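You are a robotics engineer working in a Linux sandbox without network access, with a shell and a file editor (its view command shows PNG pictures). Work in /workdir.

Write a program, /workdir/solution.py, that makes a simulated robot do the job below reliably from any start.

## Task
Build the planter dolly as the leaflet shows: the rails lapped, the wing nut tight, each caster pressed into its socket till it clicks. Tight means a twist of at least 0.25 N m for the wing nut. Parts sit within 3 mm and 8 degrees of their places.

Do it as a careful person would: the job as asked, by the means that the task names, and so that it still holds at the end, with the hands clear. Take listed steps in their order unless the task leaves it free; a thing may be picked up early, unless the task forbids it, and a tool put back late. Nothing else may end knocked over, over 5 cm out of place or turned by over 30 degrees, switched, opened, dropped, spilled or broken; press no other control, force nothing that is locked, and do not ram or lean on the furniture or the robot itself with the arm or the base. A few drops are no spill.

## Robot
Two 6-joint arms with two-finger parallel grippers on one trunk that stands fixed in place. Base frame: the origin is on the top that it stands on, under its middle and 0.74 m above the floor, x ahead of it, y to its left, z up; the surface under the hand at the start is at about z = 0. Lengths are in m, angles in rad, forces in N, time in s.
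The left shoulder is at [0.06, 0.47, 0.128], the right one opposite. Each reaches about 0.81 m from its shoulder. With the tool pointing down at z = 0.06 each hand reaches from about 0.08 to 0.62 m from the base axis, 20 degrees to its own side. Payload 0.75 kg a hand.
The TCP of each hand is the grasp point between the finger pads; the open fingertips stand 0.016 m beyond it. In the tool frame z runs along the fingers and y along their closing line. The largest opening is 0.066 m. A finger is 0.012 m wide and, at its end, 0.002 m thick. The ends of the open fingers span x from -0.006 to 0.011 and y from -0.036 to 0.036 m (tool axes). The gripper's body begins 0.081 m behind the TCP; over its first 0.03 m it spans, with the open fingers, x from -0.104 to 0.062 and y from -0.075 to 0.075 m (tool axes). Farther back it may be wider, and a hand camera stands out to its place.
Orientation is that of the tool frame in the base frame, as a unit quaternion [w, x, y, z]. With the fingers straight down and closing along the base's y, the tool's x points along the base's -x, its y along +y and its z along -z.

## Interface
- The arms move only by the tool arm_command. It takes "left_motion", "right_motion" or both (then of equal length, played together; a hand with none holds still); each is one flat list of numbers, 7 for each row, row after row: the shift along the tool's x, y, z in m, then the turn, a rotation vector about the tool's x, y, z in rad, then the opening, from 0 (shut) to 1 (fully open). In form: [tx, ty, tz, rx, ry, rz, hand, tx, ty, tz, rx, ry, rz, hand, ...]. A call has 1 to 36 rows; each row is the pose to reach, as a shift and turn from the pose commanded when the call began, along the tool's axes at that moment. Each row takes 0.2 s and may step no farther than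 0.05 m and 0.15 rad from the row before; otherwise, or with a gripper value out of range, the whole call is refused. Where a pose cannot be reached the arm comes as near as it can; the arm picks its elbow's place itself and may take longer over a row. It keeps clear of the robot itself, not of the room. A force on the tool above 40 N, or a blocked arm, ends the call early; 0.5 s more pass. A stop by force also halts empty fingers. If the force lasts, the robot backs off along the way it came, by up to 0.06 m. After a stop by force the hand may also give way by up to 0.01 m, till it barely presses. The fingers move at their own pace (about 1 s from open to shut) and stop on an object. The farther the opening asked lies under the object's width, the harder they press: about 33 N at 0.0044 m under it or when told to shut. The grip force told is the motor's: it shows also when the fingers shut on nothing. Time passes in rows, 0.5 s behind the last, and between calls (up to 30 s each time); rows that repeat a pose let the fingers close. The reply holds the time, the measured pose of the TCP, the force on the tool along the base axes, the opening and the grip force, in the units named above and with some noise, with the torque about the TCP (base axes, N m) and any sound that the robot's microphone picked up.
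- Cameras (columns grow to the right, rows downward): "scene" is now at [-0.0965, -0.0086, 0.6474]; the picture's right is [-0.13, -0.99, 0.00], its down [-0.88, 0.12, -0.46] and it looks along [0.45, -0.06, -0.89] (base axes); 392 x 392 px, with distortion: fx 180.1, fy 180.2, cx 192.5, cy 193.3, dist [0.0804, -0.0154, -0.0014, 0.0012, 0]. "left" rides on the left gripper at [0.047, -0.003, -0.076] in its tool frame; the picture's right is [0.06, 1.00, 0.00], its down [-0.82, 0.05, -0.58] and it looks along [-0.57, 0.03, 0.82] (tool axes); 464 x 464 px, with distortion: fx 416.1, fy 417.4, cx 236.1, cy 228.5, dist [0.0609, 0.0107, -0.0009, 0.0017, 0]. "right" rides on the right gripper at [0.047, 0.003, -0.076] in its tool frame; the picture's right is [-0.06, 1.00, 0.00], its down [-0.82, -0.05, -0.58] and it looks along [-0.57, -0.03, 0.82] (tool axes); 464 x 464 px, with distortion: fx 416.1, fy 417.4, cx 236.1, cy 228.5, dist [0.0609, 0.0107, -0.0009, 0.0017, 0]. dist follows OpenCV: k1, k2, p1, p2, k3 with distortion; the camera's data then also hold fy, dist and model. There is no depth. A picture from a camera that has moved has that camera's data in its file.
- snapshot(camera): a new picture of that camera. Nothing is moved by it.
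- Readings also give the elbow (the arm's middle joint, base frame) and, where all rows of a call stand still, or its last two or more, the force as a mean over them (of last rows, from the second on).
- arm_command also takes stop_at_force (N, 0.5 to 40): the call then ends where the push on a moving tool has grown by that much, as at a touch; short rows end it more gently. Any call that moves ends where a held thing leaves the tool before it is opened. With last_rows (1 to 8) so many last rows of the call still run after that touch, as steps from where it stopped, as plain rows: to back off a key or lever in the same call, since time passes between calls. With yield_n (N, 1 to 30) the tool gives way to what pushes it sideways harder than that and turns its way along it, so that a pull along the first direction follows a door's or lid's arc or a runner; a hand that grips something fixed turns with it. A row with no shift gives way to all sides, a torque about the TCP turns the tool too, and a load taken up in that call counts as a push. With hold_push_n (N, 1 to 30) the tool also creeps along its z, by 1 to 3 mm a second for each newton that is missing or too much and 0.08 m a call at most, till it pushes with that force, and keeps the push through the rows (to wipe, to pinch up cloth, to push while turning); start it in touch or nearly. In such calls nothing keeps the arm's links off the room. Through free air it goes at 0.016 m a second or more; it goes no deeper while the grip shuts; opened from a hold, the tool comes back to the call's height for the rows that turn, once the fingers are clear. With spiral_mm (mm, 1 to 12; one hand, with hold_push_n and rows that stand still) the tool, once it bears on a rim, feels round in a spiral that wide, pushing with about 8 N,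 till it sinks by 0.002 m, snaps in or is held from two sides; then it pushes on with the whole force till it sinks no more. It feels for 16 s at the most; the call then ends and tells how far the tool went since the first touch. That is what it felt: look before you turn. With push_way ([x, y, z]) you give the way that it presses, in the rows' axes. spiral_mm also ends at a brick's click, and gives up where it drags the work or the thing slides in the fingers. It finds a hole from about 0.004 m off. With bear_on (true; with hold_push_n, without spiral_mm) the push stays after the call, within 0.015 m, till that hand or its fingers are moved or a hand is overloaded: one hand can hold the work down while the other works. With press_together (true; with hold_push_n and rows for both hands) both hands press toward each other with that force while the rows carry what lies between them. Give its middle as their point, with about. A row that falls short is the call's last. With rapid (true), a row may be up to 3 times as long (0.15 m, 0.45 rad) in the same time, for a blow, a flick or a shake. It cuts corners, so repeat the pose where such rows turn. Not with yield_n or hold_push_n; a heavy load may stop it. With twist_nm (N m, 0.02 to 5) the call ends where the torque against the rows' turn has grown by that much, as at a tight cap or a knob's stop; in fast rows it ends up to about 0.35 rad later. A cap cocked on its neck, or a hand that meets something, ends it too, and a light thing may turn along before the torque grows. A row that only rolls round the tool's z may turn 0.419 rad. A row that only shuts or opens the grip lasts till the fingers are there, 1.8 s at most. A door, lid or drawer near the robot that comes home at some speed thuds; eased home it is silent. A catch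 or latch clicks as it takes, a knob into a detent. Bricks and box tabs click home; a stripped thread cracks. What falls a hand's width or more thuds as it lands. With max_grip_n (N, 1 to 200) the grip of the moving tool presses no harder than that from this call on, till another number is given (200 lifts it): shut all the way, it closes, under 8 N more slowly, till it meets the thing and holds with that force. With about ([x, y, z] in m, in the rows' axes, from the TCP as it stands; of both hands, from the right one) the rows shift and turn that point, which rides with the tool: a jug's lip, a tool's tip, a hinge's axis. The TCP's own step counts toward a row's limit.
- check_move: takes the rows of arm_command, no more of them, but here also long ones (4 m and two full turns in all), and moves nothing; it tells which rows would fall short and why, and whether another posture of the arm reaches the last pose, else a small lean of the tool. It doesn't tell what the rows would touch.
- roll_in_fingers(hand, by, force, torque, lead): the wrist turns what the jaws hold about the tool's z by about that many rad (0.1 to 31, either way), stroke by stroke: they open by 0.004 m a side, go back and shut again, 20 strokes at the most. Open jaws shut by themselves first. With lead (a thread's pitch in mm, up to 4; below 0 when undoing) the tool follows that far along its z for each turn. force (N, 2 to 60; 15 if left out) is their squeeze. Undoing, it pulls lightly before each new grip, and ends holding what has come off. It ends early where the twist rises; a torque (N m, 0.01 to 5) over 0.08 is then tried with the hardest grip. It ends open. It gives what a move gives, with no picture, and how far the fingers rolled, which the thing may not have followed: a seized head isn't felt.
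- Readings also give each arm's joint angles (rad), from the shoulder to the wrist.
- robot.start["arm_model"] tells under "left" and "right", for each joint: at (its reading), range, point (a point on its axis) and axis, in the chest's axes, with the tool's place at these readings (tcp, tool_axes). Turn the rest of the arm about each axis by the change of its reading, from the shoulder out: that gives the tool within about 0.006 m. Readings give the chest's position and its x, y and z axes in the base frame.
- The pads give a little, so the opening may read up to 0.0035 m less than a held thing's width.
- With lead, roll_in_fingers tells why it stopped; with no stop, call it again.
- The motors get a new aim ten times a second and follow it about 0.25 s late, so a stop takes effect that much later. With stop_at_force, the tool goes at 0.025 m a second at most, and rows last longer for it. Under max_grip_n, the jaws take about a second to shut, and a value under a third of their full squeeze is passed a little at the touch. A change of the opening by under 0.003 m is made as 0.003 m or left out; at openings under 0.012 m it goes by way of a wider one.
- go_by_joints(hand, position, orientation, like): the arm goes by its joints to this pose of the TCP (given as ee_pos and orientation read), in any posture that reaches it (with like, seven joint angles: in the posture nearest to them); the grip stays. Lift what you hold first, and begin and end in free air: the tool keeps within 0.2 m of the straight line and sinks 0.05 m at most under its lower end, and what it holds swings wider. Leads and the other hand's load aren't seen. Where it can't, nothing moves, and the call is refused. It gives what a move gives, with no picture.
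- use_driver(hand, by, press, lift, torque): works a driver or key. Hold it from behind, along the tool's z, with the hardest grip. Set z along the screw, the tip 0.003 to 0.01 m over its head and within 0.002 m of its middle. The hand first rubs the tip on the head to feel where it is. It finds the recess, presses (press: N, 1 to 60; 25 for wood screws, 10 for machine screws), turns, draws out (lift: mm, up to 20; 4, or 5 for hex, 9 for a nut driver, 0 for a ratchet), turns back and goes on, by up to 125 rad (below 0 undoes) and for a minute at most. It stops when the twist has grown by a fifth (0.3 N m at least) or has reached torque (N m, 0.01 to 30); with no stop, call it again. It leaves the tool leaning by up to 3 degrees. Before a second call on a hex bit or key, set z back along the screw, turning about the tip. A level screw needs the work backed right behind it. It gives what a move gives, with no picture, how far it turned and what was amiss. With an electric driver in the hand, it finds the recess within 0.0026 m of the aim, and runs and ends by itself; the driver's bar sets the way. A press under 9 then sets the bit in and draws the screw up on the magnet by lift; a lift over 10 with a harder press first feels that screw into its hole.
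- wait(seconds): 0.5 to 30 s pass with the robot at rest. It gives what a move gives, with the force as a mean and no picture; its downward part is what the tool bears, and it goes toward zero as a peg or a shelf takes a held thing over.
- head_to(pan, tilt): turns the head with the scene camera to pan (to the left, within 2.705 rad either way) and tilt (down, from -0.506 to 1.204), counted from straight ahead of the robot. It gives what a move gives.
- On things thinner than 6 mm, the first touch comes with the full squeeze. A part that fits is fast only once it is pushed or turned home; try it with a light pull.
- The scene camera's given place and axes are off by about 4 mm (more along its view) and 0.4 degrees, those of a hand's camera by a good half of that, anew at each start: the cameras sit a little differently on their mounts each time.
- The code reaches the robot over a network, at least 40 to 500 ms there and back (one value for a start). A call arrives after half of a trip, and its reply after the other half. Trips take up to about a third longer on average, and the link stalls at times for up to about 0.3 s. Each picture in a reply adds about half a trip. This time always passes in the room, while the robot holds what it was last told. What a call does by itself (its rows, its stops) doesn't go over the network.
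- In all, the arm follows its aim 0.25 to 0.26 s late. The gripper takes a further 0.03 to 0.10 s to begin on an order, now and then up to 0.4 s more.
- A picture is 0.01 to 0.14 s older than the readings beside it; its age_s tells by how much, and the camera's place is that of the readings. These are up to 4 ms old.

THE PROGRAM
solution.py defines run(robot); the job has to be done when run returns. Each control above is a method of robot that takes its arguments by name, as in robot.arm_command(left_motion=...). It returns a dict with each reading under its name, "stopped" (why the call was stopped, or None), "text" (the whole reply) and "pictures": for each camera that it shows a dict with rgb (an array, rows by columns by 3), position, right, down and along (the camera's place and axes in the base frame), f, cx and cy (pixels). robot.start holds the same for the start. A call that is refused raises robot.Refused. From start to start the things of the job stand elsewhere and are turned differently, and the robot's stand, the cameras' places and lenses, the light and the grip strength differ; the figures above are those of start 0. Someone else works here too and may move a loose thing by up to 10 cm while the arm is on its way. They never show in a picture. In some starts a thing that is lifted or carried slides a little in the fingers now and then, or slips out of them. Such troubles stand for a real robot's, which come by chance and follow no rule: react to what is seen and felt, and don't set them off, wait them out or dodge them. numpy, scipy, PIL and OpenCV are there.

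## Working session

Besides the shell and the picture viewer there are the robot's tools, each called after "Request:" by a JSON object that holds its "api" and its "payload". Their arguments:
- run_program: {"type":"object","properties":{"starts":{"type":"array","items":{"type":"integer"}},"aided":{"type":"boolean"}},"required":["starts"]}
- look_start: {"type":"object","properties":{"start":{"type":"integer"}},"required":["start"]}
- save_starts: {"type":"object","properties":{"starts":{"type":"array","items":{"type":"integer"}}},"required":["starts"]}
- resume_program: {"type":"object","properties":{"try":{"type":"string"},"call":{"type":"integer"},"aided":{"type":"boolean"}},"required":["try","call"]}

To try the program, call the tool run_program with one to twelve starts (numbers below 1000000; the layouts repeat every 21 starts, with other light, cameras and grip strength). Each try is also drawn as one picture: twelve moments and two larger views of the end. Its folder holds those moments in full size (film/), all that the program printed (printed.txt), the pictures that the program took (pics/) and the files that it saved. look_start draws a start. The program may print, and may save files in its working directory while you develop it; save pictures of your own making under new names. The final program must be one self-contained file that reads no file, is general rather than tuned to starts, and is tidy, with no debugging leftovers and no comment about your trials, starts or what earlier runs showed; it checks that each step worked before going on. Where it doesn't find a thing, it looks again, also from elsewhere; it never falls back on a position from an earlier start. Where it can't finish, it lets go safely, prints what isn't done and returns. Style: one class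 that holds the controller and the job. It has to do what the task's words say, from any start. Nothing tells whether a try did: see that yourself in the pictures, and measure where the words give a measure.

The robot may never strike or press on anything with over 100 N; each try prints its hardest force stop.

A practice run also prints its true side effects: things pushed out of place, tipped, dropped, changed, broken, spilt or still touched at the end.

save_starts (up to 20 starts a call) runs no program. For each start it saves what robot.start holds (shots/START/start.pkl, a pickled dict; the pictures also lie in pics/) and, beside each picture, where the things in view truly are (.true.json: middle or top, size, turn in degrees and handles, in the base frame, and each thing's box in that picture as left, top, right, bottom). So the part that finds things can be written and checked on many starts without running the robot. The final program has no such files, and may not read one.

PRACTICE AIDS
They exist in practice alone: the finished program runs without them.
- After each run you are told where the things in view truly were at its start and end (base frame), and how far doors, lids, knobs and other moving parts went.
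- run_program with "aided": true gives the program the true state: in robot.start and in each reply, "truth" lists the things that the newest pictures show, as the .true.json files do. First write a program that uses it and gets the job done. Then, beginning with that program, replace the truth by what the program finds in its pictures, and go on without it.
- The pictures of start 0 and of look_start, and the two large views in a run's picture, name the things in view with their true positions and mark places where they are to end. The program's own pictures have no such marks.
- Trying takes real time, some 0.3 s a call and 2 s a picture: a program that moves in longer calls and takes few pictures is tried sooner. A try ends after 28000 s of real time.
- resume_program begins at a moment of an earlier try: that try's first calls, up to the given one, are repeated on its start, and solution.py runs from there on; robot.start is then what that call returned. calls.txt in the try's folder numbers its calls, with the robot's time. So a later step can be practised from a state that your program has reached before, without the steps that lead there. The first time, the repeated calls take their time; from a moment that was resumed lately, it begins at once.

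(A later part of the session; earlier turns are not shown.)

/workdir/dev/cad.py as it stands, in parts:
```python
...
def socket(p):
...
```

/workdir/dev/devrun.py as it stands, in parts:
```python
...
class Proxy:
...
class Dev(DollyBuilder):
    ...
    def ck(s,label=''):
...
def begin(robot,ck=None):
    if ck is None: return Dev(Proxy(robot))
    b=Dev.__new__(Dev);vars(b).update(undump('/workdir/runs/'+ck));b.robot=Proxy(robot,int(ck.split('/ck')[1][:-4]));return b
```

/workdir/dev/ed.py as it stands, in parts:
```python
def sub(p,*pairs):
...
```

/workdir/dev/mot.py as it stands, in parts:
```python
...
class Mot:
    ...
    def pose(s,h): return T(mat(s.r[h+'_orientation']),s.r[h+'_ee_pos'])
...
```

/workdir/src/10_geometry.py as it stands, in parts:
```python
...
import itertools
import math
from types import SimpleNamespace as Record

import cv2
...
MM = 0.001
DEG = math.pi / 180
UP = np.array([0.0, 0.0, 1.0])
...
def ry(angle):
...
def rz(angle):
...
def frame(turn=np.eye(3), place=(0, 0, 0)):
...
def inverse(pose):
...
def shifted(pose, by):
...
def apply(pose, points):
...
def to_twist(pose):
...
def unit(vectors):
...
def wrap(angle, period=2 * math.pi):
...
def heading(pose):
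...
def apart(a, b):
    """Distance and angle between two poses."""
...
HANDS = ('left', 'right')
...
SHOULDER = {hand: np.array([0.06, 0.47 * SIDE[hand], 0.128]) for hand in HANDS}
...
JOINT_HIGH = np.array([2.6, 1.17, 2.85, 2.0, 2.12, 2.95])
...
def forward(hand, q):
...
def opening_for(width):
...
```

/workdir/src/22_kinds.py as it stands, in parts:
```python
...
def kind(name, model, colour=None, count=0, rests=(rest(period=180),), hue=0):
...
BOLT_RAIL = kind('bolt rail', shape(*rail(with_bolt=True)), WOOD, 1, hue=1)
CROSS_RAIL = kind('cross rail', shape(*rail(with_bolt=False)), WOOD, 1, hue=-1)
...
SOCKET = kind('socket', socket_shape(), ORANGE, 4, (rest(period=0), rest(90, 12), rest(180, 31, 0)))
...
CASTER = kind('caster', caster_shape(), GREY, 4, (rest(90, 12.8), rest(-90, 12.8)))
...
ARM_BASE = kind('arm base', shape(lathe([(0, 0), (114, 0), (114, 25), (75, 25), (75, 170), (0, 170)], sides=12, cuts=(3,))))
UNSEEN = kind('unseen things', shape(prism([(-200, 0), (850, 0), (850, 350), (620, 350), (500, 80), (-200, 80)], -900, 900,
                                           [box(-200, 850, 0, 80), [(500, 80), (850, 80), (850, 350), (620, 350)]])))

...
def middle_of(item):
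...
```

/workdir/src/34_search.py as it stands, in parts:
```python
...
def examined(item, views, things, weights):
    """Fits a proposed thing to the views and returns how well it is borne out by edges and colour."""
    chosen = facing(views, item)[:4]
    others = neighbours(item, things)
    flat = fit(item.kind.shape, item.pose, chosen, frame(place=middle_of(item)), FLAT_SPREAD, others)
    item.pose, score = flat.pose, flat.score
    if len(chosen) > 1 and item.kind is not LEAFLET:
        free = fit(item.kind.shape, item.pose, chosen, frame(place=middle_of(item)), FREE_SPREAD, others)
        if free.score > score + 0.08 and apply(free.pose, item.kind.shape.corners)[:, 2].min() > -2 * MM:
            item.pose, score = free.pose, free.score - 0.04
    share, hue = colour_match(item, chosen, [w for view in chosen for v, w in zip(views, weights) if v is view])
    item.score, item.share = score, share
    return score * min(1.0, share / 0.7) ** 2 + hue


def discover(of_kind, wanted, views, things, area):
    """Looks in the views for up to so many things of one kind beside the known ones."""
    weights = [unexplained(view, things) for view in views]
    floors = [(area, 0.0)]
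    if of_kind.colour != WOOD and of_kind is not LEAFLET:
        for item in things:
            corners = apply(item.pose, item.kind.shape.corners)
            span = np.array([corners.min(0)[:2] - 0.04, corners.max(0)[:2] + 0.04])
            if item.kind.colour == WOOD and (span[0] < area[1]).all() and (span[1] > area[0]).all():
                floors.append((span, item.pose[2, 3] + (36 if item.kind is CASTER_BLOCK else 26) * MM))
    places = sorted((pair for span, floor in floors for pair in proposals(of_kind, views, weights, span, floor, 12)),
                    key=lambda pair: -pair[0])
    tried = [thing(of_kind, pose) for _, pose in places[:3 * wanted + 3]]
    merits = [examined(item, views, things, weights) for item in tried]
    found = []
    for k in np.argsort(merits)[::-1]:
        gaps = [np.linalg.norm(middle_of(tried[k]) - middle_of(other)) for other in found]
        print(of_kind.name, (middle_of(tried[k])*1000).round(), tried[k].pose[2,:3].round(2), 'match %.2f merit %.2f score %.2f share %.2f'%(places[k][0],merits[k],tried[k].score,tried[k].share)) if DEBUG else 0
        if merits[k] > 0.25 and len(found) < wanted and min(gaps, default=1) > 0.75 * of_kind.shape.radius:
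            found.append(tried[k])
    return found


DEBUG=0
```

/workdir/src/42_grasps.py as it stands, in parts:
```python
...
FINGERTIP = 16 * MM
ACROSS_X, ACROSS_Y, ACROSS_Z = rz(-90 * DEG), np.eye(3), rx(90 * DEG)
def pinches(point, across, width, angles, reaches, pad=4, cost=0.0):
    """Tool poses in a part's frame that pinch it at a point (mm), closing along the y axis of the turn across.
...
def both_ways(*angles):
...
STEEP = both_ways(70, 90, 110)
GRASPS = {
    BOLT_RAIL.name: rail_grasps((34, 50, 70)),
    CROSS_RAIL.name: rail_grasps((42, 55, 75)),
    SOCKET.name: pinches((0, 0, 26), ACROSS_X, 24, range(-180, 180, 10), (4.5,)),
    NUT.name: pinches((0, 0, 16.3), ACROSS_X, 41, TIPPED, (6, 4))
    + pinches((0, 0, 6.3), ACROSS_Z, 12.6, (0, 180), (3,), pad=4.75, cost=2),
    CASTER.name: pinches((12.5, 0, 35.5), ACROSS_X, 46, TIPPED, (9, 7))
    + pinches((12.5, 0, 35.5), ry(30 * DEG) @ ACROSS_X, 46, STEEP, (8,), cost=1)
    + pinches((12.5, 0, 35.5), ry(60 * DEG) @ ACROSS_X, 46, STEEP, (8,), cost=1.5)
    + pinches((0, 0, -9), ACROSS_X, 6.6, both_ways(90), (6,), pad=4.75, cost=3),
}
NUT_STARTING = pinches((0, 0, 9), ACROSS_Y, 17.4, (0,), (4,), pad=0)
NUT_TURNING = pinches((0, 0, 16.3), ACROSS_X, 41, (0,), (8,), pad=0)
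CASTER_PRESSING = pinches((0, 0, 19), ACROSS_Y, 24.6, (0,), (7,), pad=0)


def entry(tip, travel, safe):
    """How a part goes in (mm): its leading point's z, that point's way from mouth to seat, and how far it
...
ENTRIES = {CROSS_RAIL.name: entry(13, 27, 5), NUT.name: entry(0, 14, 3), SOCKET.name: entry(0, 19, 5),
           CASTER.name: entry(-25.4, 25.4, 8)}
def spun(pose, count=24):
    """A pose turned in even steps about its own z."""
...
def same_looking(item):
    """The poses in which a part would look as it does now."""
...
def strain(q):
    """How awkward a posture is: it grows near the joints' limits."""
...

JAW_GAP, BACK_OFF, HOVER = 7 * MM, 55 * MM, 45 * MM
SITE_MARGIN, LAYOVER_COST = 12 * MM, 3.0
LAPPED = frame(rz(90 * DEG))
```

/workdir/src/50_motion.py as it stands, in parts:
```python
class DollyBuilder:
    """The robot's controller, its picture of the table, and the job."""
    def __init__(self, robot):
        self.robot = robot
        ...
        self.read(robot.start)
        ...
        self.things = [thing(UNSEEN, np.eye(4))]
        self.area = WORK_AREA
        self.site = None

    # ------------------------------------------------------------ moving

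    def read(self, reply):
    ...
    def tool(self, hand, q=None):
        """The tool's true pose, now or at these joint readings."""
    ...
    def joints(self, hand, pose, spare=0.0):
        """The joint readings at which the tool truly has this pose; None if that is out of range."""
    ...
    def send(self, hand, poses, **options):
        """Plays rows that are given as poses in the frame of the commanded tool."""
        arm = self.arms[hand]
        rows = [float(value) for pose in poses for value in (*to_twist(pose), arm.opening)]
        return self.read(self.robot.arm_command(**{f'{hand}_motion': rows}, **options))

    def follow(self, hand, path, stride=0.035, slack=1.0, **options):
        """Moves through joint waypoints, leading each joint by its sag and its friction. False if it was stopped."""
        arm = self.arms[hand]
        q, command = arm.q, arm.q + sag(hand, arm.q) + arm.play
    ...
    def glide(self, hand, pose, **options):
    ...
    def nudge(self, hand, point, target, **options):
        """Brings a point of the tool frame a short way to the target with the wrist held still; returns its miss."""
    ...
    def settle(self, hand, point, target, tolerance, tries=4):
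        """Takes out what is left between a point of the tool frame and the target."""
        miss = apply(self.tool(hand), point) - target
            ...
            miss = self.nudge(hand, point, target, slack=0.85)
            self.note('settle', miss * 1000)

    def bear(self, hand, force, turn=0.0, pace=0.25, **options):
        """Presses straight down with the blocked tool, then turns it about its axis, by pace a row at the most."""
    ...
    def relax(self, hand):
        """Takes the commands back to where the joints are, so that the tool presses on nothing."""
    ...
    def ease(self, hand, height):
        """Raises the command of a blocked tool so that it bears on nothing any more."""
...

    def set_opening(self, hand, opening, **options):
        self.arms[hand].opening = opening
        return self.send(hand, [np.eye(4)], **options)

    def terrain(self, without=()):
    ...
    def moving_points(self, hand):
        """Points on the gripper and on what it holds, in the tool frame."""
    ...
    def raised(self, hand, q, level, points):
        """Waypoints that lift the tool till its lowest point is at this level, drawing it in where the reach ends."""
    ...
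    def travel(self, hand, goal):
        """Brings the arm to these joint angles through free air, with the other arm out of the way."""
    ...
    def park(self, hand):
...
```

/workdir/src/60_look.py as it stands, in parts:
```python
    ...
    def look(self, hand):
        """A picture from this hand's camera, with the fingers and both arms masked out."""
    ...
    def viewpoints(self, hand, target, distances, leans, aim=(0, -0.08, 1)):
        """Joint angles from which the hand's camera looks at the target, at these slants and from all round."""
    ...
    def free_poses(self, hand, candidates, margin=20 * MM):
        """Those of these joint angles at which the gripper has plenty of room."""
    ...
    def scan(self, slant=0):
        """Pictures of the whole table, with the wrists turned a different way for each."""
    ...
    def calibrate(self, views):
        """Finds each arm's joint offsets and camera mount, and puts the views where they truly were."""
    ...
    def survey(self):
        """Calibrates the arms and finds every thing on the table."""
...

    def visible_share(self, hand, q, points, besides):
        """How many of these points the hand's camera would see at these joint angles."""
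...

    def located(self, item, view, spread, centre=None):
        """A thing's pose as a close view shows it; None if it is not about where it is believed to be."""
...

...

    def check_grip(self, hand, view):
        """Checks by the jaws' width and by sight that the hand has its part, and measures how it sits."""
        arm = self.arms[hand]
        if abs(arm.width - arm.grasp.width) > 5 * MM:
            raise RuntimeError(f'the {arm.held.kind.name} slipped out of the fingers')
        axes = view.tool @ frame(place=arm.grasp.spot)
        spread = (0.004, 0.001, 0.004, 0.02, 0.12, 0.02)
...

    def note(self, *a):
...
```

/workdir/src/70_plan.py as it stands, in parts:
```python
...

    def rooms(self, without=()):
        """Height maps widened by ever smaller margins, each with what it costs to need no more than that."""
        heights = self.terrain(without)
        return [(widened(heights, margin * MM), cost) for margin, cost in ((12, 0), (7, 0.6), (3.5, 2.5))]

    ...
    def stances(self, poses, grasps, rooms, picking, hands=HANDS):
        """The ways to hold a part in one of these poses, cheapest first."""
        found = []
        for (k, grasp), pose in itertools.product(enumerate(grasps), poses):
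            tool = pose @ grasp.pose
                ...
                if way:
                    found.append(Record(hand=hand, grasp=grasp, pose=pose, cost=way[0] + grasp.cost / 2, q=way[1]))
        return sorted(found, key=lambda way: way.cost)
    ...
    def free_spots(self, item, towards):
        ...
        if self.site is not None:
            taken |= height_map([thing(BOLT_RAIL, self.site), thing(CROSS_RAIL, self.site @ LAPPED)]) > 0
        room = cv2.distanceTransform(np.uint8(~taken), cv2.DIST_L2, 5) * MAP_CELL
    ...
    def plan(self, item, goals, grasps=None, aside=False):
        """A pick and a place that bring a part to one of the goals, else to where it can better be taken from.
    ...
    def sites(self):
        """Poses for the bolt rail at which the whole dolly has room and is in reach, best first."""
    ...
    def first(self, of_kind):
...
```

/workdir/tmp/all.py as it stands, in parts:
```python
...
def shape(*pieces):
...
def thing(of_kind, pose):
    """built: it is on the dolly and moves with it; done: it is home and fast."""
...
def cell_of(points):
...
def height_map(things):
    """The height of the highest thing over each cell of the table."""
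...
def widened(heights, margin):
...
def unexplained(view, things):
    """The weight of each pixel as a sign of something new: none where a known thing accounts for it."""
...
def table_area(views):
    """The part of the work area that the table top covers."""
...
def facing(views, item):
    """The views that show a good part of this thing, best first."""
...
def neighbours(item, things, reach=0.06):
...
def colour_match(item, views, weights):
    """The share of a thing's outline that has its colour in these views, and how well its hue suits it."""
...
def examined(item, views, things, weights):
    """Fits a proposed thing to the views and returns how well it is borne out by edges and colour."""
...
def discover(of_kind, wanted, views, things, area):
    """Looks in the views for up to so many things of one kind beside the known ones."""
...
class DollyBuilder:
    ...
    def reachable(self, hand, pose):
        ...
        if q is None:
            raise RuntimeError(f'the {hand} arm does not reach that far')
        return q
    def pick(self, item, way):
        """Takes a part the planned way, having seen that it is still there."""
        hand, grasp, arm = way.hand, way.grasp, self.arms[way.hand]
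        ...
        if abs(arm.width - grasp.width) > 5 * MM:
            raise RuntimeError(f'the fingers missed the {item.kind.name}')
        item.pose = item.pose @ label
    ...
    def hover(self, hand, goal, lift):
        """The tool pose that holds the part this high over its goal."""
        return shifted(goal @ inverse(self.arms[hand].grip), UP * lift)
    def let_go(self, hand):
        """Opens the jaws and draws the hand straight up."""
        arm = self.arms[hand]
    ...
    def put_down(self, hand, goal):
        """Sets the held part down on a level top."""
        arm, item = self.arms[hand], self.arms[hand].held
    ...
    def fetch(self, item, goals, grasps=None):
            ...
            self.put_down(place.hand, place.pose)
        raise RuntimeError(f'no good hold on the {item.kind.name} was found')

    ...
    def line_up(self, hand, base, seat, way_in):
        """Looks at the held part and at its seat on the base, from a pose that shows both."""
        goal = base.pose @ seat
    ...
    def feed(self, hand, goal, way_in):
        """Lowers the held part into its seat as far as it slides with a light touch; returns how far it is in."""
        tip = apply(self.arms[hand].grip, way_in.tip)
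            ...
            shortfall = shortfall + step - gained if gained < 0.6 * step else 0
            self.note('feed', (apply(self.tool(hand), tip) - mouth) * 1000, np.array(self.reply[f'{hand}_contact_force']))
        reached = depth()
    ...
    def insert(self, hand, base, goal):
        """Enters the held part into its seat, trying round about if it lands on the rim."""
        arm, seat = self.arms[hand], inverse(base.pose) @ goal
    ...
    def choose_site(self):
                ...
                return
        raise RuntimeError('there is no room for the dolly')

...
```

```bash
cd /workdir; python3 - <<'E'
import sys;sys.path.insert(0,'dev')
from ed import sub
sub('42_grasps.py',("NUT_STARTING = pinches((0, 0, 9), ACROSS_Y, 17.4, (0,), (4,), pad=0)\nNUT_TURNING = pinches((0, 0, 16.3), ACROSS_X, 41, (0,), (8,), pad=0)","NUT_TURNING = pinches((0, 0, 9.5), ACROSS_Y, 17.4, (0,), (4,), pad=0.5)"),
("TIPPED, (6, 4))","TIPPED, (5, 3.5))"),("TIPPED, (9, 7))","TIPPED, (5.5,))"),
("ry(30 * DEG) @ ACROSS_X, 46, STEEP, (8,)","ry(30 * DEG) @ ACROSS_X, 46, STEEP, (5.5,)"),("ry(60 * DEG) @ ACROSS_X, 46, STEEP, (8,)","ry(60 * DEG) @ ACROSS_X, 46, STEEP, (5.5,)"),
("both_ways(90), (6,), pad=4.75","both_ways(90), (4.5,), pad=4.75"),
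("CASTER_PRESSING = pinches((0, 0, 19), ACROSS_Y, 24.6, (0,), (7,), pad=0)\n",
'''

def pokes(point, width):
    """Tool poses that set the fingertips, this far apart, down on a point of a part."""
    return [grasp for k in range(6) for grasp in pinches(point, rz(k * 30 * DEG), width, (0,), (0,))]


PRESSES = {CROSS_RAIL.name: [g for x in (-18, 18) for g in pinches((x, 0, 26), ACROSS_X, 0, (0,), (0,))],
           SOCKET.name: pokes((0, 0, 31), 14), CASTER.name: pokes((12.5, 0, 58.5), 0)}
'''))
sub('22_kinds.py',("(620, 350), (500, 80), (-200, 80)], -900, 900,","(620, 350), (500, 100), (-200, 100)], -900, 900,"),
("[box(-200, 850, 0, 80), [(500, 80), (850, 80), (850, 350), (620, 350)]]","[box(-200, 850, 0, 100), [(500, 100), (850, 100), (850, 350), (620, 350)]]"))
sub('34_search.py',("""        print(of_kind.name, (middle_of(tried[k])*1000).round(), tried[k].pose[2,:3].round(2), 'match %.2f merit %.2f score %.2f share %.2f'%(places[k][0],merits[k],tried[k].score,tried[k].share)) if DEBUG else 0\n""",""),
("    item.score, item.share = score, share\n",""),("DEBUG=0\n",""))
sub('50_motion.py',('''        return self.read(self.robot.arm_command(**{f'{hand}_motion': rows}, **options))
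''','''        self.read(self.robot.arm_command(**{f'{hand}_motion': rows}, **options))
        if arm.held and abs(arm.width - arm.grasp.width) > GRIP_TOLERANCE:
            lost, arm.held = arm.held, None
            raise RuntimeError(f'the {lost.kind.name} slipped out of the fingers')
'''),
('''            self.note('settle', miss * 1000)
''','''            self.note('settle', miss * 1000)
        return np.linalg.norm(miss)
'''),
('''"""Takes out what is left between a point of the tool frame and the target."""''','''"""Takes out the miss between a point of the tool frame and the target; returns what is left of it."""'''),
('''    def set_opening(self, hand, opening, **options):
        self.arms[hand].opening = opening
        return self.send(hand, [np.eye(4)], **options)
''','''    def set_jaws(self, hand, width):
        self.arms[hand].opening = opening_for(width)
        self.send(hand, [np.eye(4)])
'''),
("JAW_GAP, BACK_OFF, HOVER = 7 * MM, 55 * MM, 45 * MM","JAW_GAP, BACK_OFF, HOVER, GRIP_TOLERANCE = 7 * MM, 55 * MM, 45 * MM, 5 * MM"),
("        self.site = None\n","        self.site = None\n        self.mishaps = Counter()\n"),
("LAPPED = frame(rz(90 * DEG))\n","LAPPED = frame(rz(90 * DEG))\nRAILS = BOLT_RAIL, CROSS_RAIL\nNUT_PITCH, NUT_SWING, NUT_TWIST = 1.25 * MM, 56 * MM, 0.46\n"))
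sub('10_geometry.py',("import math\n","import math\nfrom collections import Counter\n"))
E
grep -n "DEBUG" src/*; sed -n '/def survey/,$p' src/60_look.py | head -5; tail -5 src/34_search.py
```

```text
    def survey(self):
        """Calibrates the arms and finds every thing on the table."""
        views = []
        for slant in range(3):
            views += self.scan(slant)
        if merits[k] > 0.25 and len(found) < wanted and min(gaps, default=1) > 0.75 * of_kind.shape.radius:
            found.append(tried[k])
    return found

Traceback (most recent call last):
  File "<stdin>", line 22, in <module>
  File "/workdir/dev/ed.py", line 4, in sub
    assert a in s,(p,a)
           ^^^^^^
AssertionError: ('/workdir/src/50_motion.py', 'JAW_GAP, BACK_OFF, HOVER = 7 * MM, 55 * MM, 45 * MM')
```

```bash
cd /workdir; tail -8 src/42_grasps.py; echo ------; head -5 src/50_motion.py; cat dev/ed.py
```

```text
    return 2 * np.exp(-np.minimum(q - JOINT_LOW, JOINT_HIGH - q) / 0.15).sum()


JAW_GAP, BACK_OFF, HOVER = 7 * MM, 55 * MM, 45 * MM
SITE_MARGIN, LAYOVER_COST = 12 * MM, 3.0
LAPPED = frame(rz(90 * DEG))


------
class DollyBuilder:
    """The robot's controller, its picture of the table, and the job."""

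    def __init__(self, robot):
        self.robot = robot
def sub(p,*pairs):
    p='/workdir/src/'+p;s=open(p).read()
    for a,b in pairs:
        assert a in s,(p,a)
        s=s.replace(a,b)
    open(p,'w').write(s)
```

```bash
cd /workdir; python3 - <<'E'
import sys;sys.path.insert(0,'dev')
from ed import sub
sub('42_grasps.py',("JAW_GAP, BACK_OFF, HOVER = 7 * MM, 55 * MM, 45 * MM","JAW_GAP, BACK_OFF, HOVER, GRIP_TOLERANCE = 7 * MM, 55 * MM, 45 * MM, 5 * MM"),
("LAPPED = frame(rz(90 * DEG))\n","LAPPED = frame(rz(90 * DEG))\nRAILS = BOLT_RAIL, CROSS_RAIL\nNUT_PITCH, NUT_SWING, NUT_TWIST = 1.25 * MM, 56 * MM, 0.46\n"))
sub('10_geometry.py',("import math\n","import math\nfrom collections import Counter\n"))
sub('50_motion.py',('''        return self.read(self.robot.arm_command(**{f'{hand}_motion': rows}, **options))
''','''        self.read(self.robot.arm_command(**{f'{hand}_motion': rows}, **options))
        if arm.held and abs(arm.width - arm.grasp.width) > GRIP_TOLERANCE:
            lost, arm.held = arm.held, None
            raise RuntimeError(f'the {lost.kind.name} slipped out of the fingers')
'''),
('''            self.note('settle', miss * 1000)
''','''            self.note('settle', miss * 1000)
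        return np.linalg.norm(miss)
'''),
('''"""Takes out what is left between a point of the tool frame and the target."""''','''"""Takes out the miss between a point of the tool frame and the target; returns what is left of it."""'''),
('''    def set_opening(self, hand, opening, **options):
        self.arms[hand].opening = opening
        return self.send(hand, [np.eye(4)], **options)
''','''    def set_jaws(self, hand, width):
        self.arms[hand].opening = opening_for(width)
        self.send(hand, [np.eye(4)])
'''),
("        self.area = WORK_AREA\n        self.site = None\n","        self.area = self.site = None\n        self.mishaps = Counter()\n"))
s=open('src/60_look.py').read()
a=s.index('    def survey(self):');b=s.index('    def visible_share')
s=s[:a]+'''    def survey(self):
        """Finds every thing on the table; the first time, it also calibrates the arms."""
        views = []
        for slant in range(3):
            views += self.scan(slant)
            if self.site is None:
                if not self.calibrate(views):
                    continue
                self.area = table_area(views)
            found = self.find_dolly(views)
            if not found and any(item.done for item in self.things):
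                continue
            for of_kind in KINDS:
                missing = of_kind.count - sum(item.kind is of_kind for item in found)
                found += discover(of_kind, missing, views, found + self.robot_parts, self.area) if missing else []
            if len(found) == sum(of_kind.count for of_kind in KINDS):
                self.things = found
                return
        raise RuntimeError('not every part could be found')

    def find_dolly(self, views):
        """The lapped rails and the parts that are on them, wherever these views show them."""
        parts = [item for item in self.things if item.built]
        frames = discover(FRAME, 1, views, self.robot_parts, self.area) if len(parts) > 1 else []
        if not frames:
            return []
        before = self.first(BOLT_RAIL).pose
        now = min(spun(frames[0].pose, 4), key=lambda pose: apart(pose, before)[1])
        self.slide(parts, before, now)
        return self.inspected(parts, views)

    def inspected(self, parts, views):
        """Refines the rails' poses by these views, and returns those of the dolly's parts that are in place."""
        in_place = []
        for item in parts:
            others = [other for other in parts if other is not item]
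            if item.kind in RAILS:
                item.pose = fit(item.kind.shape, item.pose, facing(views, item)[:4], frame(place=middle_of(item)),
                                CLOSE_SPREAD, others).pose
            elif not item.done:
                seen = thing(item.kind, item.pose)
                merit = examined(seen, views, others, [unexplained(view, others).clip(0) for view in views])
                if merit < 0.25 or np.linalg.norm(middle_of(seen) - middle_of(item)) > 10 * MM:
                    continue
            in_place.append(item)
        return in_place

    def views_of(self, target, distance, lean):
        """Two pictures of a place, from different sides."""
        hand = min(HANDS, key=lambda hand: np.linalg.norm(target - SHOULDER[hand]))
        options, views = self.viewpoints(hand, target, (distance,), (lean,)), []
        for _ in range(2):
            options.sort(key=lambda q: strain(q) + 0.3 * np.abs(q - self.arms[hand].q).max())
            q = next(self.free_poses(hand, options), None)
            if q is not None:
                self.travel(hand, q)
                views.append(self.look(hand))
                options = [other for other in options if apart(forward(hand, other), forward(hand, q))[1] > 70 * DEG]
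        return views

'''+s[b:]
a=s.index('    def located(');b=s.index('    def check_grip')
s=s[:a]+'''    def located(self, item, view, spread, centre=None, offsets=(0,)):
        """A thing's pose as a close view shows it; None if it is not about where it is believed to be."""
        others = [other for other in neighbours(item, self.things, 0.15)
                  if not (item.kind is FRAME and other.kind in RAILS)]
        axes = frame(place=middle_of(item) if centre is None else centre)
        shifts = [np.array([offset.real, offset.imag, 0]) * MM for offset in offsets]
        found = max((fit(item.kind.shape, shifted(item.pose, shift), [view], shifted(axes, shift), spread, others,
                         (16, 12, 8, 6, 4, 3, 3)) for shift in shifts), key=lambda found: found.score + found.weakest)
        share = colour_match(thing(item.kind, found.pose), [view], [unexplained(view, others).clip(0)])[0]
        self.note('sighted', item, view, found, share)
        return found.pose if found.score > 0.26 and found.weakest > 0.15 and share > 0.45 else None

    def confirm(self, item, view, centre=None):
        """Checks that a thing is still in its place and refines its pose; the dolly moves as one."""
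        spread = CLOSE_SPREAD[:5] + (1e-4,) if item.kind is SOCKET and item.built else CLOSE_SPREAD
        pose = self.located(item, view, spread, centre, (0, 6, -6, 6j, -6j))
        if pose is None:
            raise RuntimeError(f'the {item.kind.name} is not where it was')
        pivot = frame(place=middle_of(item) if centre is None else centre)
        moving = [other for other in self.things if other.built] if item.built else [item]
        self.slide(moving, pivot, pose @ inverse(item.pose) @ pivot)

    @staticmethod
    def slide(things, before, now):
        """Moves things over the table as a frame on them has moved."""
        turn = rz(heading(now @ inverse(before)))
        motion = frame(turn, now[:3, 3] * [1, 1, 0]) @ frame(place=-before[:3, 3] * [1, 1, 0])
        for item in things:
            item.pose = motion @ item.pose

'''+s[b:]
s=s.replace('''        """Checks by the jaws' width and by sight that the hand has its part, and measures how it sits."""
        arm = self.arms[hand]
        if abs(arm.width - arm.grasp.width) > 5 * MM:
            raise RuntimeError(f'the {arm.held.kind.name} slipped out of the fingers')
''','''        """Measures how the held part sits in the fingers."""
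        arm = self.arms[hand]
''')
open('src/60_look.py','w').write(s)
sub('70_plan.py',("cost=way[0] + grasp.cost / 2, q=way[1]))","q=way[1],\n                                        cost=way[0] + grasp.cost / 2 + self.mishaps[hand, id(grasp)]))"),
("        for (k, grasp), pose in itertools.product(enumerate(grasps), poses):","        for grasp, pose in itertools.product(grasps, poses):"),
("height_map([thing(BOLT_RAIL, self.site), thing(CROSS_RAIL, self.site @ LAPPED)]) > 0","height_map(self.rails()) > 0"))
E
cat > src/80_hands.py <<'E'
    # ------------------------------------------------------------ picking and placing

    def reachable(self, hand, pose):
        q = self.joints(hand, pose, -0.03)
        if q is None:
            raise RuntimeError(f'the {hand} arm does not reach that far')
        return q

    def pick(self, item, way):
        """Takes a part the planned way, having seen that it is still there."""
        hand, grasp, arm = way.hand, way.grasp, self.arms[way.hand]
        label = inverse(item.pose) @ way.pose

        def aim(back):
            return item.pose @ label @ grasp.pose @ frame(place=(0, 0, -back))

        self.mishaps[hand, id(grasp)] += 1
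        arm.opening = opening_for(grasp.width + 2 * JAW_GAP)
        self.travel(hand, self.reachable(hand, aim(BACK_OFF)))
        self.confirm(item, self.look(hand))
        self.glide(hand, aim(16 * MM))
        self.settle(hand, grasp.spot, apply(aim(16 * MM), grasp.spot), 2 * MM, 2)
        self.glide(hand, aim(3 * MM))
        item.pose = item.pose @ label
        self.shut_on(hand, item, grasp, 0.9 * MM)
        self.mishaps[hand, id(grasp)] -= 1

    def shut_on(self, hand, item, grasp, tolerance):
        """Centres the open jaws on a part and shuts them."""
        arm = self.arms[hand]
        if self.settle(hand, grasp.spot, apply(item.pose @ grasp.pose, grasp.spot), tolerance) > 5 * MM:
            raise RuntimeError(f'the fingers do not get round the {item.kind.name}')
        self.set_jaws(hand, 0)
        self.note('shut', hand, to_twist(inverse(item.pose @ grasp.pose) @ self.tool(hand)), arm.width * 1000)
        if abs(arm.width - grasp.width) > GRIP_TOLERANCE:
            raise RuntimeError(f'the fingers missed the {item.kind.name}')
        arm.held, arm.grasp, arm.grip = item, grasp, inverse(self.tool(hand)) @ item.pose
        arm.grip[1, 3] -= apply(arm.grip @ grasp.pose, grasp.spot)[1]

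    def hover(self, hand, goal, lift):
        """The tool pose that holds the part this high over its goal."""
        return shifted(goal @ inverse(self.arms[hand].grip), UP * lift)

    def let_go(self, hand, height=HOVER):
        """Opens the jaws and draws the hand straight up."""
        arm = self.arms[hand]
        arm.held = None
        self.set_jaws(hand, arm.width + 2 * JAW_GAP)
        self.lift(hand, height)

    def lift(self, hand, height):
        points = self.moving_points(hand)
        path = self.raised(hand, self.arms[hand].q, apply(self.tool(hand), points)[:, 2].min() + height, points)
        if path and len(path) > 1:
            self.follow(hand, path[1:])

    def put_down(self, hand, goal):
        """Sets the held part down on a level top."""
        arm, item = self.arms[hand], self.arms[hand].held
        self.travel(hand, self.reachable(hand, self.hover(hand, goal, HOVER)))
        self.check_grip(hand, self.look(hand))
        self.glide(hand, self.hover(hand, goal, 10 * MM))
        self.glide(hand, self.hover(hand, goal, 3 * MM))
        self.settle(hand, arm.grip[:3, 3], goal[:3, 3], 1.0 * MM, 2)
        self.note('down', hand, to_twist(inverse(goal) @ self.tool(hand) @ arm.grip))
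        item.pose = shifted(goal, (self.tool(hand) @ arm.grip - goal)[:3, 3] * [1, 1, 0])
        self.let_go(hand)

    def fetch(self, items, goals, grasps=None):
        """Gets one of these parts into a hand so that it can go to one of the goals; returns that hand and goal."""
        for _ in range(4):
            item, (pick, place, direct) = self.first_plan(items, goals, grasps)
            self.pick(item, pick)
            if direct:
                return place.hand, place.pose
            self.put_down(place.hand, place.pose)
            items = [item]
        raise RuntimeError(f'no good hold on the {item.kind.name} was found')

    def first_plan(self, items, goals, grasps):
        for item in items[:-1]:
            with suppress(RuntimeError):
                return item, self.plan(item, goals, grasps)
        return items[-1], self.plan(items[-1], goals, grasps)

    # ------------------------------------------------------------ fitting parts together

    def line_up(self, hand, base, seat, way_in):
        """Looks at the held part and at its seat on the base, from a pose that shows both."""
        goal = base.pose @ seat
        over = self.hover(hand, goal, way_in.travel + HOVER)
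        mouth = frame(place=apply(goal, way_in.tip) + UP * way_in.travel)
        ring = np.array([apply(turn, (11 * MM, 0, 2 * MM)) for turn in spun(mouth, 12)])
        ahead, left = unit(np.cross(over[:3, 1], UP)), over[:3, 1]
        options = [self.joints(hand, shifted(over, x * ahead + y * left + z * UP)) for x in np.arange(-3, 4) * 0.02
                   for y in (0, -0.04, 0.04, -0.06, 0.06) for z in (0, 0.03)]
        options = self.free_poses(hand, [q for q in options if q is not None], 8 * MM)
        self.travel(hand, min(options, default=self.reachable(hand, over), key=lambda q: 3 * apart(
            self.tool(hand, q), over)[0] - self.visible_share(hand, q, ring, base)))
        view = self.look(hand)
        self.check_grip(hand, view)
        self.confirm(base, view, mouth[:3, 3])

    def descend(self, hand, point, start, distance):
        """Lowers a point of the tool from over start, till that far below it or till a light touch stops it.

        Returns how far below start it is.
        """
        def depth():
            return (start - apply(self.tool(hand), point))[2]

        shortfall = 0
        while depth() < distance - 0.5 * MM and shortfall < 4 * MM:
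            before, step = depth(), min(3.5 * MM, distance + MM - depth())
            if before < 2 * MM:
                self.nudge(hand, point, start - UP * (before + step), stride=2 * MM)
            else:
                self.glide(hand, shifted(self.tool(hand), -UP * step), stride=2 * MM)
            gained = depth() - before
            shortfall = shortfall + step - gained if gained < 0.6 * step else 0
            self.note('feed', (apply(self.tool(hand), point) - start) * 1000, np.array(self.reply[f'{hand}_contact_force']))
        reached = depth()
        self.ease(hand, shortfall + MM)
        return reached

    def feed(self, hand, goal, way_in):
        """Lowers the held part into its seat as far as it slides with a light touch; returns how far it is in."""
        tip = apply(self.arms[hand].grip, way_in.tip)
        mouth = apply(goal, way_in.tip) + UP * way_in.travel
        for gap in (25 * MM, 9 * MM):
            self.glide(hand, self.hover(hand, goal, way_in.travel + gap))
        self.note('settle', self.nudge(hand, tip, mouth + UP * 6 * MM) * 1000)
        self.settle(hand, tip, mouth + UP * 3.5 * MM, 0.6 * MM, 5)
        return self.descend(hand, tip, mouth, way_in.travel)

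    def insert(self, hand, base, goal):
        """Enters the held part into its seat, trying round about if it lands on the rim."""
        item, seat = self.arms[hand].held, inverse(base.pose) @ goal
        way_in = ENTRIES[item.kind.name]
        for offset in [0, 0, 1.3, -1.3, 1.3j, -1.3j]:
            self.line_up(hand, base, seat, way_in)
            aside = rz(heading(self.tool(hand))) @ [offset.real * MM, offset.imag * MM, 0]
            depth = self.feed(hand, shifted(base.pose @ seat, aside), way_in)
            if depth > way_in.safe:
                item.built, item.pose = True, base.pose @ seat
                return depth
        raise RuntimeError(f'the {item.kind.name} does not go in')

    def press(self, item, forces):
        """Presses a part down with the fingertips, harder and harder till it clicks.

        Returns whether it clicked, and how far it then stands above its seat.
        """
        ways = self.stances([shifted(item.pose, UP * 16 * MM)], PRESSES[item.kind.name], self.rooms([item]), True)
        if not ways:
            raise RuntimeError(f'there is no room to press the {item.kind.name}')
        hand, grasp = ways[0].hand, ways[0].grasp
        aim = item.pose @ grasp.pose
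        top = apply(aim, grasp.spot)
        self.arms[hand].opening = opening_for(grasp.width)
        self.travel(hand, self.reachable(hand, shifted(aim, UP * HOVER)))
        self.glide(hand, shifted(aim, UP * 20 * MM))
        self.settle(hand, grasp.spot, top + UP * 15 * MM, 1.2 * MM, 3)
        self.descend(hand, grasp.spot, top, 0)
        for force in forces:
            self.bear(hand, force)
            clicked, height = 'click' in self.reply['text'], (apply(self.tool(hand), grasp.spot) - top)[2]
            self.note('press', force, (apply(self.tool(hand), grasp.spot) - top) * 1000, np.array(self.reply[f'{hand}_contact_force']), clicked, self.reply['stopped'])
            if clicked:
                break
        self.lift(hand, HOVER)
        return clicked, height

E
cat > src/85_nut.py <<'E'
    # ------------------------------------------------------------ the wing nut

    def regrip_nut(self, hand, nut, home):
        """Opens the jaws, turns the wrist back, sees where nut and dolly are now, and takes the nut again."""
        arm = self.arms[hand]
        nut.pose = frame(rz(heading(self.tool(hand) @ arm.grip)), nut.pose[:3, 3])
        arm.held = None
        self.relax(hand)
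        self.set_jaws(hand, NUT_SWING)
        starts = [(self.joints(hand, nut.pose @ grasp.pose, -0.03), grasp) for grasp in NUT_TURNING]
        starts = [(q, grasp) for q, grasp in starts if q is not None]
        if not starts:
            raise RuntimeError(f'the {hand} arm does not reach the wing nut')
        q, grasp = min(starts, key=lambda start: start[0][5])
        self.follow(hand, [q])
        view = self.look(hand)
        rails = thing(FRAME, self.first(BOLT_RAIL).pose)
        rails.built = True
        self.confirm(rails, view, nut.pose[:3, 3])
        seen = self.located(nut, view, (0.0003, 0.0003, 0.002, 0.001, 0.001, 0.2))
        if seen is not None:
            nut.pose = frame(rz(heading(seen)), (*nut.pose[:2, 3], max((seen[2, 3] + nut.pose[2, 3]) / 2, RAIL_TOP)))
        homeward = np.clip((home - nut.pose[:3, 3]) * [0.2, 0.2, 0], -0.7 * MM, 0.7 * MM)
        self.shut_on(hand, thing(NUT, shifted(nut.pose, homeward)), grasp, 1.3 * MM)

    def nut_is_tight(self, hand):
        """Turns on in small steps, holding the dolly down, till the twist shows that the nut is tight."""
        arm = self.arms[hand]
        for _ in range(12):
            if arm.q[5] > JOINT_HIGH[5] - 0.1 or self.tool(hand)[2, 3] - FINGERTIP < RAIL_TOP + 1.5 * MM:
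                break
            self.bear(hand, 15, 0.07)
            self.note('twist', arm.q[5], self.tool(hand)[2, 3] * 1000, self.reply[f'{hand}_moment'], arm.width * 1000)
            if self.reply[f'{hand}_moment'][2] > NUT_TWIST:
                return True
        return False

    def tighten(self, nut):
        """Runs the nut down the bolt by half turns, and tightens it."""
        hand = next((hand for hand, arm in self.arms.items() if arm.held), None)
        if hand is None:
            ways = self.stances([nut.pose], NUT_TURNING, self.rooms([nut]), True)
            if not ways:
                raise RuntimeError('there is no room to turn the wing nut')
            hand = ways[0].hand
            self.pick(nut, ways[0])
        arm, home = self.arms[hand], nut.pose[:3, 3]
        for _ in range(24):
            begun, near = arm.q[5], nut.pose[2, 3] < RAIL_TOP + 2.5 * MM
            turn = np.clip(JOINT_HIGH[5] - 0.1 - begun, 0, math.pi)
            self.bear(hand, 12 if near else 7, turn, 0.12 if near else 0.3, twist_nm=0.3)
            self.note('stroke', arm.q[5] - begun, self.tool(hand)[:3, 3] * 1000, self.reply[f'{hand}_moment'], self.reply['stopped'])
            nut.pose[2, 3] = max(nut.pose[2, 3] - NUT_PITCH * (arm.q[5] - begun) / (2 * math.pi), RAIL_TOP)
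            if self.reply['stopped'] and self.nut_is_tight(hand):
                break
            self.regrip_nut(hand, nut, home)
        else:
            raise RuntimeError('the wing nut does not get tight')
        nut.pose = frame(rz(heading(self.tool(hand) @ arm.grip)), nut.pose[:3, 3])
        self.send(hand, [frame(rz(-0.06))])
        self.relax(hand)
        self.let_go(hand)
        if nut.pose[2, 3] > RAIL_TOP + 2.5 * MM:
            raise RuntimeError('the wing nut is stuck above the rail')

E
cat > src/90_job.py <<'E'
    # ------------------------------------------------------------ the job

    def rails(self):
        """Both rails, where they are or are to be on the dolly."""
        bolt, cross = (self.first(of_kind) for of_kind in RAILS)
        bolt = bolt if bolt.built else thing(BOLT_RAIL, self.site)
        return [bolt, cross if cross.built else thing(CROSS_RAIL, bolt.pose @ LAPPED)]

    def seats(self, of_kind):
        """The free places for parts of a kind, each with the part that it lies on."""
        rails = self.rails()
        if of_kind is CROSS_RAIL:
            return [(rails[0], pose) for pose in spun(rails[1].pose, 2)]
        if of_kind is NUT:
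            return [(rails[0], pose) for pose in spun(shifted(rails[0].pose, UP * RAIL_TOP), 12)]
        places = [(rail, rail.pose @ frame(place=(x, 0, RAIL_TOP - SOCKET_NECK)))
                  for rail in rails for x in (-HOLE_SPAN, HOLE_SPAN)]
        if of_kind is CASTER:
            sockets = self.parts(SOCKET, True) or [thing(SOCKET, pose) for _, pose in places]
            places = [(socket, shifted(socket.pose, UP * SOCKET_HEIGHT)) for socket in sockets]
        return [(base, turned) for base, pose in places for turned in spun(pose)
                if all(apart(item.pose, pose)[0] > 0.05 for item in self.parts(of_kind, True))]

    def parts(self, of_kind, built):
        """The parts of a kind that are on the dolly, or are not; the nearest to it first."""
        parts = [item for item in self.things if item.kind is of_kind and item.built == built]
        return sorted(parts, key=lambda item: np.linalg.norm(middle_of(item) - self.site[:3, 3]))

    def choose_site(self):
        rooms = self.rooms([item for item in self.things if item.kind.name in GRASPS])
        for self.site in self.sites():
            wanted = [(spun(rail.pose, 2), GRASPS[rail.kind.name]) for rail in self.rails()]
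            wanted += [([pose], NUT_TURNING) for _, pose in self.seats(NUT)[:6]]
            wanted += [([pose], PRESSES[CASTER.name]) for _, pose in self.seats(CASTER)[::24]]
            if all(self.stances(poses, grasps, rooms, False) for poses, grasps in wanted):
                return
        raise RuntimeError('there is no room for the dolly')

    def clear_site(self, rail):
        """Moves aside the loose parts that lie where this rail is to go, or that the dolly would shut in."""
        kept = widened(height_map([rail]), SITE_MARGIN - 4 * MM)
        dolly = self.rails() + [thing(CASTER, pose) for _, pose in self.seats(CASTER)[::6]]
        for item in self.things:
            if item.kind.name not in GRASPS or item.built or item.kind is rail.kind:
                continue
            in_the_way = kept[cell_of(apply(item.pose, item.kind.shape.skin))].any()
            if not in_the_way and item.kind not in RAILS:
                before, after = (self.stances(same_looking(item), GRASPS[item.kind.name], self.rooms([item], added), True)
                                 for added in ([], dolly if item.kind is CASTER else dolly[:2]))
                in_the_way = before and (not after or after[0].cost > before[0].cost + 3)
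            if in_the_way:
                goals = [pose for _, pose in self.seats(item.kind)]
                pick, place, _ = self.plan(item, goals, aside=True)
                self.pick(item, pick)
                self.put_down(place.hand, place.pose)

    def lay_bolt_rail(self):
        rail = self.first(BOLT_RAIL)
        self.choose_site()
        self.clear_site(self.rails()[0])
        if apart(rail.pose, self.site)[0] > 2 * MM or abs(wrap(heading(rail.pose) - heading(self.site), math.pi)) > DEG:
            self.put_down(*self.fetch([rail], spun(self.site, 2)))
        rail.built = True

    def stand_up_nut(self, nut):
        """Sets the nut upright on a rail, where the fingers can take it from above."""
        spots = [rail.pose @ frame(place=(x, 0, RAIL_TOP)) for rail in self.rails() for x in (-0.07, 0.07)]
        rooms = self.rooms([nut])
        goals = [pose for spot in spots for pose in spun(spot, 12) if self.stances([pose], NUT_TURNING, rooms, True)]
        if not goals:
            raise RuntimeError('there is no room to stand the wing nut up')
        self.put_down(*self.fetch([nut], goals))

    def mount(self, of_kind):
        """Takes a loose part of this kind and enters it into a free seat."""
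        items = self.parts(of_kind, False)
        if of_kind is CROSS_RAIL:
            self.clear_site(self.rails()[1])
        if of_kind is NUT and items[0].pose[2, 2] < 0.9:
            self.stand_up_nut(items[0])
        seats = [(base, inverse(base.pose) @ pose, pose) for base, pose in self.seats(of_kind)]
        hand, goal = self.fetch(items, [pose for *_, pose in seats], NUT_TURNING if of_kind is NUT else None)
        base, seat, _ = next(entry for entry in seats if entry[2] is goal)
        item = self.arms[hand].held
        depth = self.insert(hand, base, base.pose @ seat)
        if of_kind is NUT:
            item.pose[2, 3] = BOLT_TOP - depth
        else:
            self.let_go(hand)

    def fasten(self, item):
        """Makes a part that sits on the dolly fast, and checks that it is home."""
        if item.kind is NUT:
            self.tighten(item)
            self.inspected(self.rails(), self.views_of(item.pose[:3, 3], 0.33, 0))
        elif item.kind is CASTER:
            clicked, height = self.press(item, (10, 15, 20, 25, 28, 30))
            if not clicked and abs(height) > 1.5 * MM:
                raise RuntimeError('a caster did not click into its socket')
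        elif abs(self.press(item, (8, 8))[1]) > 2.5 * MM:
            raise RuntimeError(f'the {item.kind.name} is not down in its seat')
        item.done = True

    def advance(self):
        """Does the next step of the leaflet; False if there is none left."""
        if not self.first(BOLT_RAIL).built:
            self.lay_bolt_rail()
            return True
        for of_kind in (CROSS_RAIL, NUT, SOCKET, CASTER):
            for item in self.parts(of_kind, True):
                if not item.done:
                    self.fasten(item)
                    return True
            if self.parts(of_kind, False):
                self.mount(of_kind)
                return True
        return False

    def free_hands(self):
        """Puts down what a hand still holds, and lifts the hands clear."""
        for hand, arm in self.arms.items():
            if arm.held and not (arm.held.built or self.terrain() is None):
                rooms = self.rooms()
                layovers = itertools.islice(self.layovers(arm.held, self.site[:3, 3]), 80)
                ways = (way for poses in layovers for way in self.stances(poses, [arm.grasp], rooms, False, [hand]))
                with suppress(RuntimeError, StopIteration):
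                    self.put_down(hand, next(ways).pose)
            if self.tool(hand)[2, 3] < 0.15:
                self.let_go(hand, 0.1)

    def build(self):
        """The whole job. After a setback the table is surveyed anew, and the work goes on from what is there."""
        for _ in range(SETBACKS):
            try:
                self.survey()
                while self.advance():
                    pass
                break
            except (RuntimeError, self.robot.Refused) as trouble:
                print(f'Setback: {trouble}')
                self.free_hands()
        for hand in HANDS:
            self.park(hand)


def run(robot):
    DollyBuilder(robot).build()
E
python3 - <<'E'
import sys;sys.path.insert(0,'/workdir/dev')
from ed import sub
sub('10_geometry.py',("from collections import Counter\n","from collections import Counter\nfrom contextlib import suppress\n"))
sub('42_grasps.py',("SITE_MARGIN, LAYOVER_COST = 12 * MM, 3.0","SITE_MARGIN, LAYOVER_COST, SETBACKS = 12 * MM, 3.0, 14"))
sub('70_plan.py',("    def rooms(self, without=()):","    def rooms(self, without=(), added=()):"),("heights = self.terrain(without)\n        return [(w","heights = np.maximum(self.terrain(without), height_map(added))\n        return [(w"))
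sub('90_job.py',("if arm.held and not (arm.held.built or self.terrain() is None):","if arm.held and not arm.held.built:"))
sub('../dev/devrun.py',("b.robot=Proxy(robot,int(ck.split('/ck')[1][:-4]));return b","b.robot=Proxy(robot,int(ck.split('/ck')[1][:-4]));b.mishaps=Counter();return b"))
E
cat > solution.py <<'E'
import sys; sys.path.insert(0,'/workdir/dev')
from devrun import *
def run(robot):
    b=begin(robot,'021_start0/ck193.pkl');hand='right';arm=b.arms[hand];nut=arm.held
    arm.grasp=NUT_TURNING[0];nut.built=True;nut.pose=frame(rz(heading(nut.pose)),(*b.first(BOLT_RAIL).pose[:2,3],0.0335));b.first(CROSS_RAIL).done=True
    b.advance();b.ck()
    print([ (t['name'],t['centre'],t['yaw']) for t in b.robot.truth if t['name'] in('wing nut','cross rail','bolt rail')])
    for r in b.rails(): print(r.pose[:3,3]*1000,heading(r.pose)/DEG)
E
```

```text
(no output)
```

Request:
{"api": "resume_program", "payload": {"try": "runs/021_start0", "call": 193, "aided": true}}

```text
start 0: the program crashed; ended at 555 s after 90 calls; force stops 0; side effects: none; picture: runs/028_start0/film.png
truly, at the start (base frame, m): bolt rail middle [0.341, -0.106, 0.02], turned 89.0 degrees; cross rail middle [0.108, 0.145, 0.013], turned -89.0 degrees; caster socket middle [0.491, 0.0, 0.016], turned -178.0 degrees; caster socket middle [0.212, 0.246, 0.016], turned 173.0 degrees; caster socket middle [0.377, 0.341, 0.016], turned -5.0 degrees; caster socket middle [0.29, 0.005, 0.016], turned -105.0 degrees; wing nut middle [0.145, -0.063, 0.009], turned 42.0 degrees; stem caster middle [0.445, -0.238, 0.013], turned 138.0 degrees; stem caster middle [0.255, -0.09, 0.013], turned -168.0 degrees; stem caster middle [0.402, -0.243, 0.013], turned -20.0 degrees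; stem caster middle [0.401, -0.59, 0.013], turned 159.0 degrees; socket block middle [0.28, 0.125, 0.013], turned -90.0 degrees; caster block middle [0.337, -0.4, 0.018], turned -67.0 degrees; caster block middle [0.215, -0.415, 0.018], turned -90.0 degrees; leaflet middle [0.648, -0.276, 0.133], turned -85.0 degrees
truly, at the end (base frame, m): bolt rail middle [0.227, -0.088, 0.02], turned 10.0 degrees; cross rail middle [0.227, -0.088, 0.013], turned 101.0 degrees; caster socket middle [0.491, 0.0, 0.016], turned -178.0 degrees; caster socket middle [0.212, 0.246, 0.016], turned 173.0 degrees; caster socket middle [0.377, 0.341, 0.016], turned -5.0 degrees; wing nut middle [0.227, -0.088, 0.038], turned -174.0 degrees; stem caster middle [0.406, 0.155, 0.013], turned 150.0 degrees; socket block middle [0.304, 0.125, 0.013], turned -75.0 degrees; caster block middle [0.215, -0.415, 0.018], turned -90.0 degrees; caster block middle [0.337, -0.4, 0.018], turned -67.0 degrees
0.58/0.47 seen 238 0.997 [[ 0.1 -0.3 -0.1] mm [-0.  -0.  -0.4] deg]
#254 sighted wing nut score 0.48/0.36 seen 165 0.969 [[ 0.1 -0.  -0. ] mm [ 0.  -0.   0.3] deg]
#255 settle [-0.48 -0.83 -1.41]
#256 shut right [[0.2 0.  0.5] mm [0.1 0.1 0.3] deg] 16.000
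#257 stroke 3.124 [ 218.79 -101.31   48.25] [-0.01, 0.14, 0.02] None
#261 sighted lapped rails score 0.58/0.47 seen 235 0.997 [[-0.8  0.2 -0.1] mm [-0.  -0.   0.4] deg]
#261 sighted wing nut score 0.45/0.33 seen 143 0.972 [[ 0.1 -0.1 -0.2] mm [-0.   0.  -0.2] deg]
#262 shut right [[ 0.7 -0.1 -1.3] mm [ 0.2  0.3 -0.4] deg] 16.000
#263 stroke 3.132 [ 217.33 -101.22   48.35] [0.04, 0.09, 0.05] None
#267 sighted lapped rails score 0.55/0.44 seen 236 0.996 [[-0.5 -0.7 -0.1] mm [-0.  -0.  -0.3] deg]
#267 sighted wing nut score 0.48/0.36 seen 162 0.991 [[ 0.2 -0.1  0. ] mm [-0.   0.   1.3] deg]
#268 settle [-1.03  0.61 -0.9 ]
#269 settle [-1.01  0.26 -0.73]
#270 shut right [[-0.5  1.   0.4] mm [0.1 0.1 1.2] deg] 16.400
#271 stroke 3.126 [ 217.3  -103.42   44.89] [0.18, 0.03, 0.05] None
#275 sighted lapped rails score 0.47/0.33 seen 229 0.988 [[-1.6 -0.8  0. ] mm [-0.  -0.  -1.2] deg]
#275 sighted wing nut score 0.44/0.37 seen 142 0.994 [[ 0.1 -0.1  0.1] mm [-0. -0.  2.] deg]
#276 settle [1.23 1.91 0.94]
#277 settle [ 0.85  0.68 -0.05]
#278 shut right [[-0.  -0.6  0.5] mm [ 0.2 -0.1  0.8] deg] 16.000
#279 stroke 3.078 [ 213.41 -105.91   42.48] [0.6, 0.19, 0.81] None
#283 sighted lapped rails score 0.09/0.07 seen 270 0.935 [[ 1.1  8.3 -0. ] mm [-0.  -0.  -1.8] deg]
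Traceback (most recent call last):
  File "solution.py", line 6, in run
    b.advance();b.ck()
    ~~~~~~~~~^^
  File "/workdir/tmp/all.py", line 1737, in advance
    self.fasten(item)
    ~~~~~~~~~~~^^^^^^
  File "/workdir/tmp/all.py", line 1719, in fasten
    self.tighten(item)
    ~~~~~~~~~~~~^^^^^^
  File "/workdir/tmp/all.py", line 1616, in tighten
    self.regrip_nut(hand, nut, home)
    ~~~~~~~~~~~~~~~^^^^^^^^^^^^^^^^^
  File "/workdir/tmp/all.py", line 1579, in regrip_nut
    self.confirm(rails, view, nut.pose[:3, 3])
    ~~~~~~~~~~~~^^^^^^^^^^^^^^^^^^^^^^^^^^^^^^
  File "/workdir/tmp/all.py", line 1228, in confirm
    raise RuntimeError(f'the {item.kind.name} is not where it was')
RuntimeError: the lapped rails is not where it was
```

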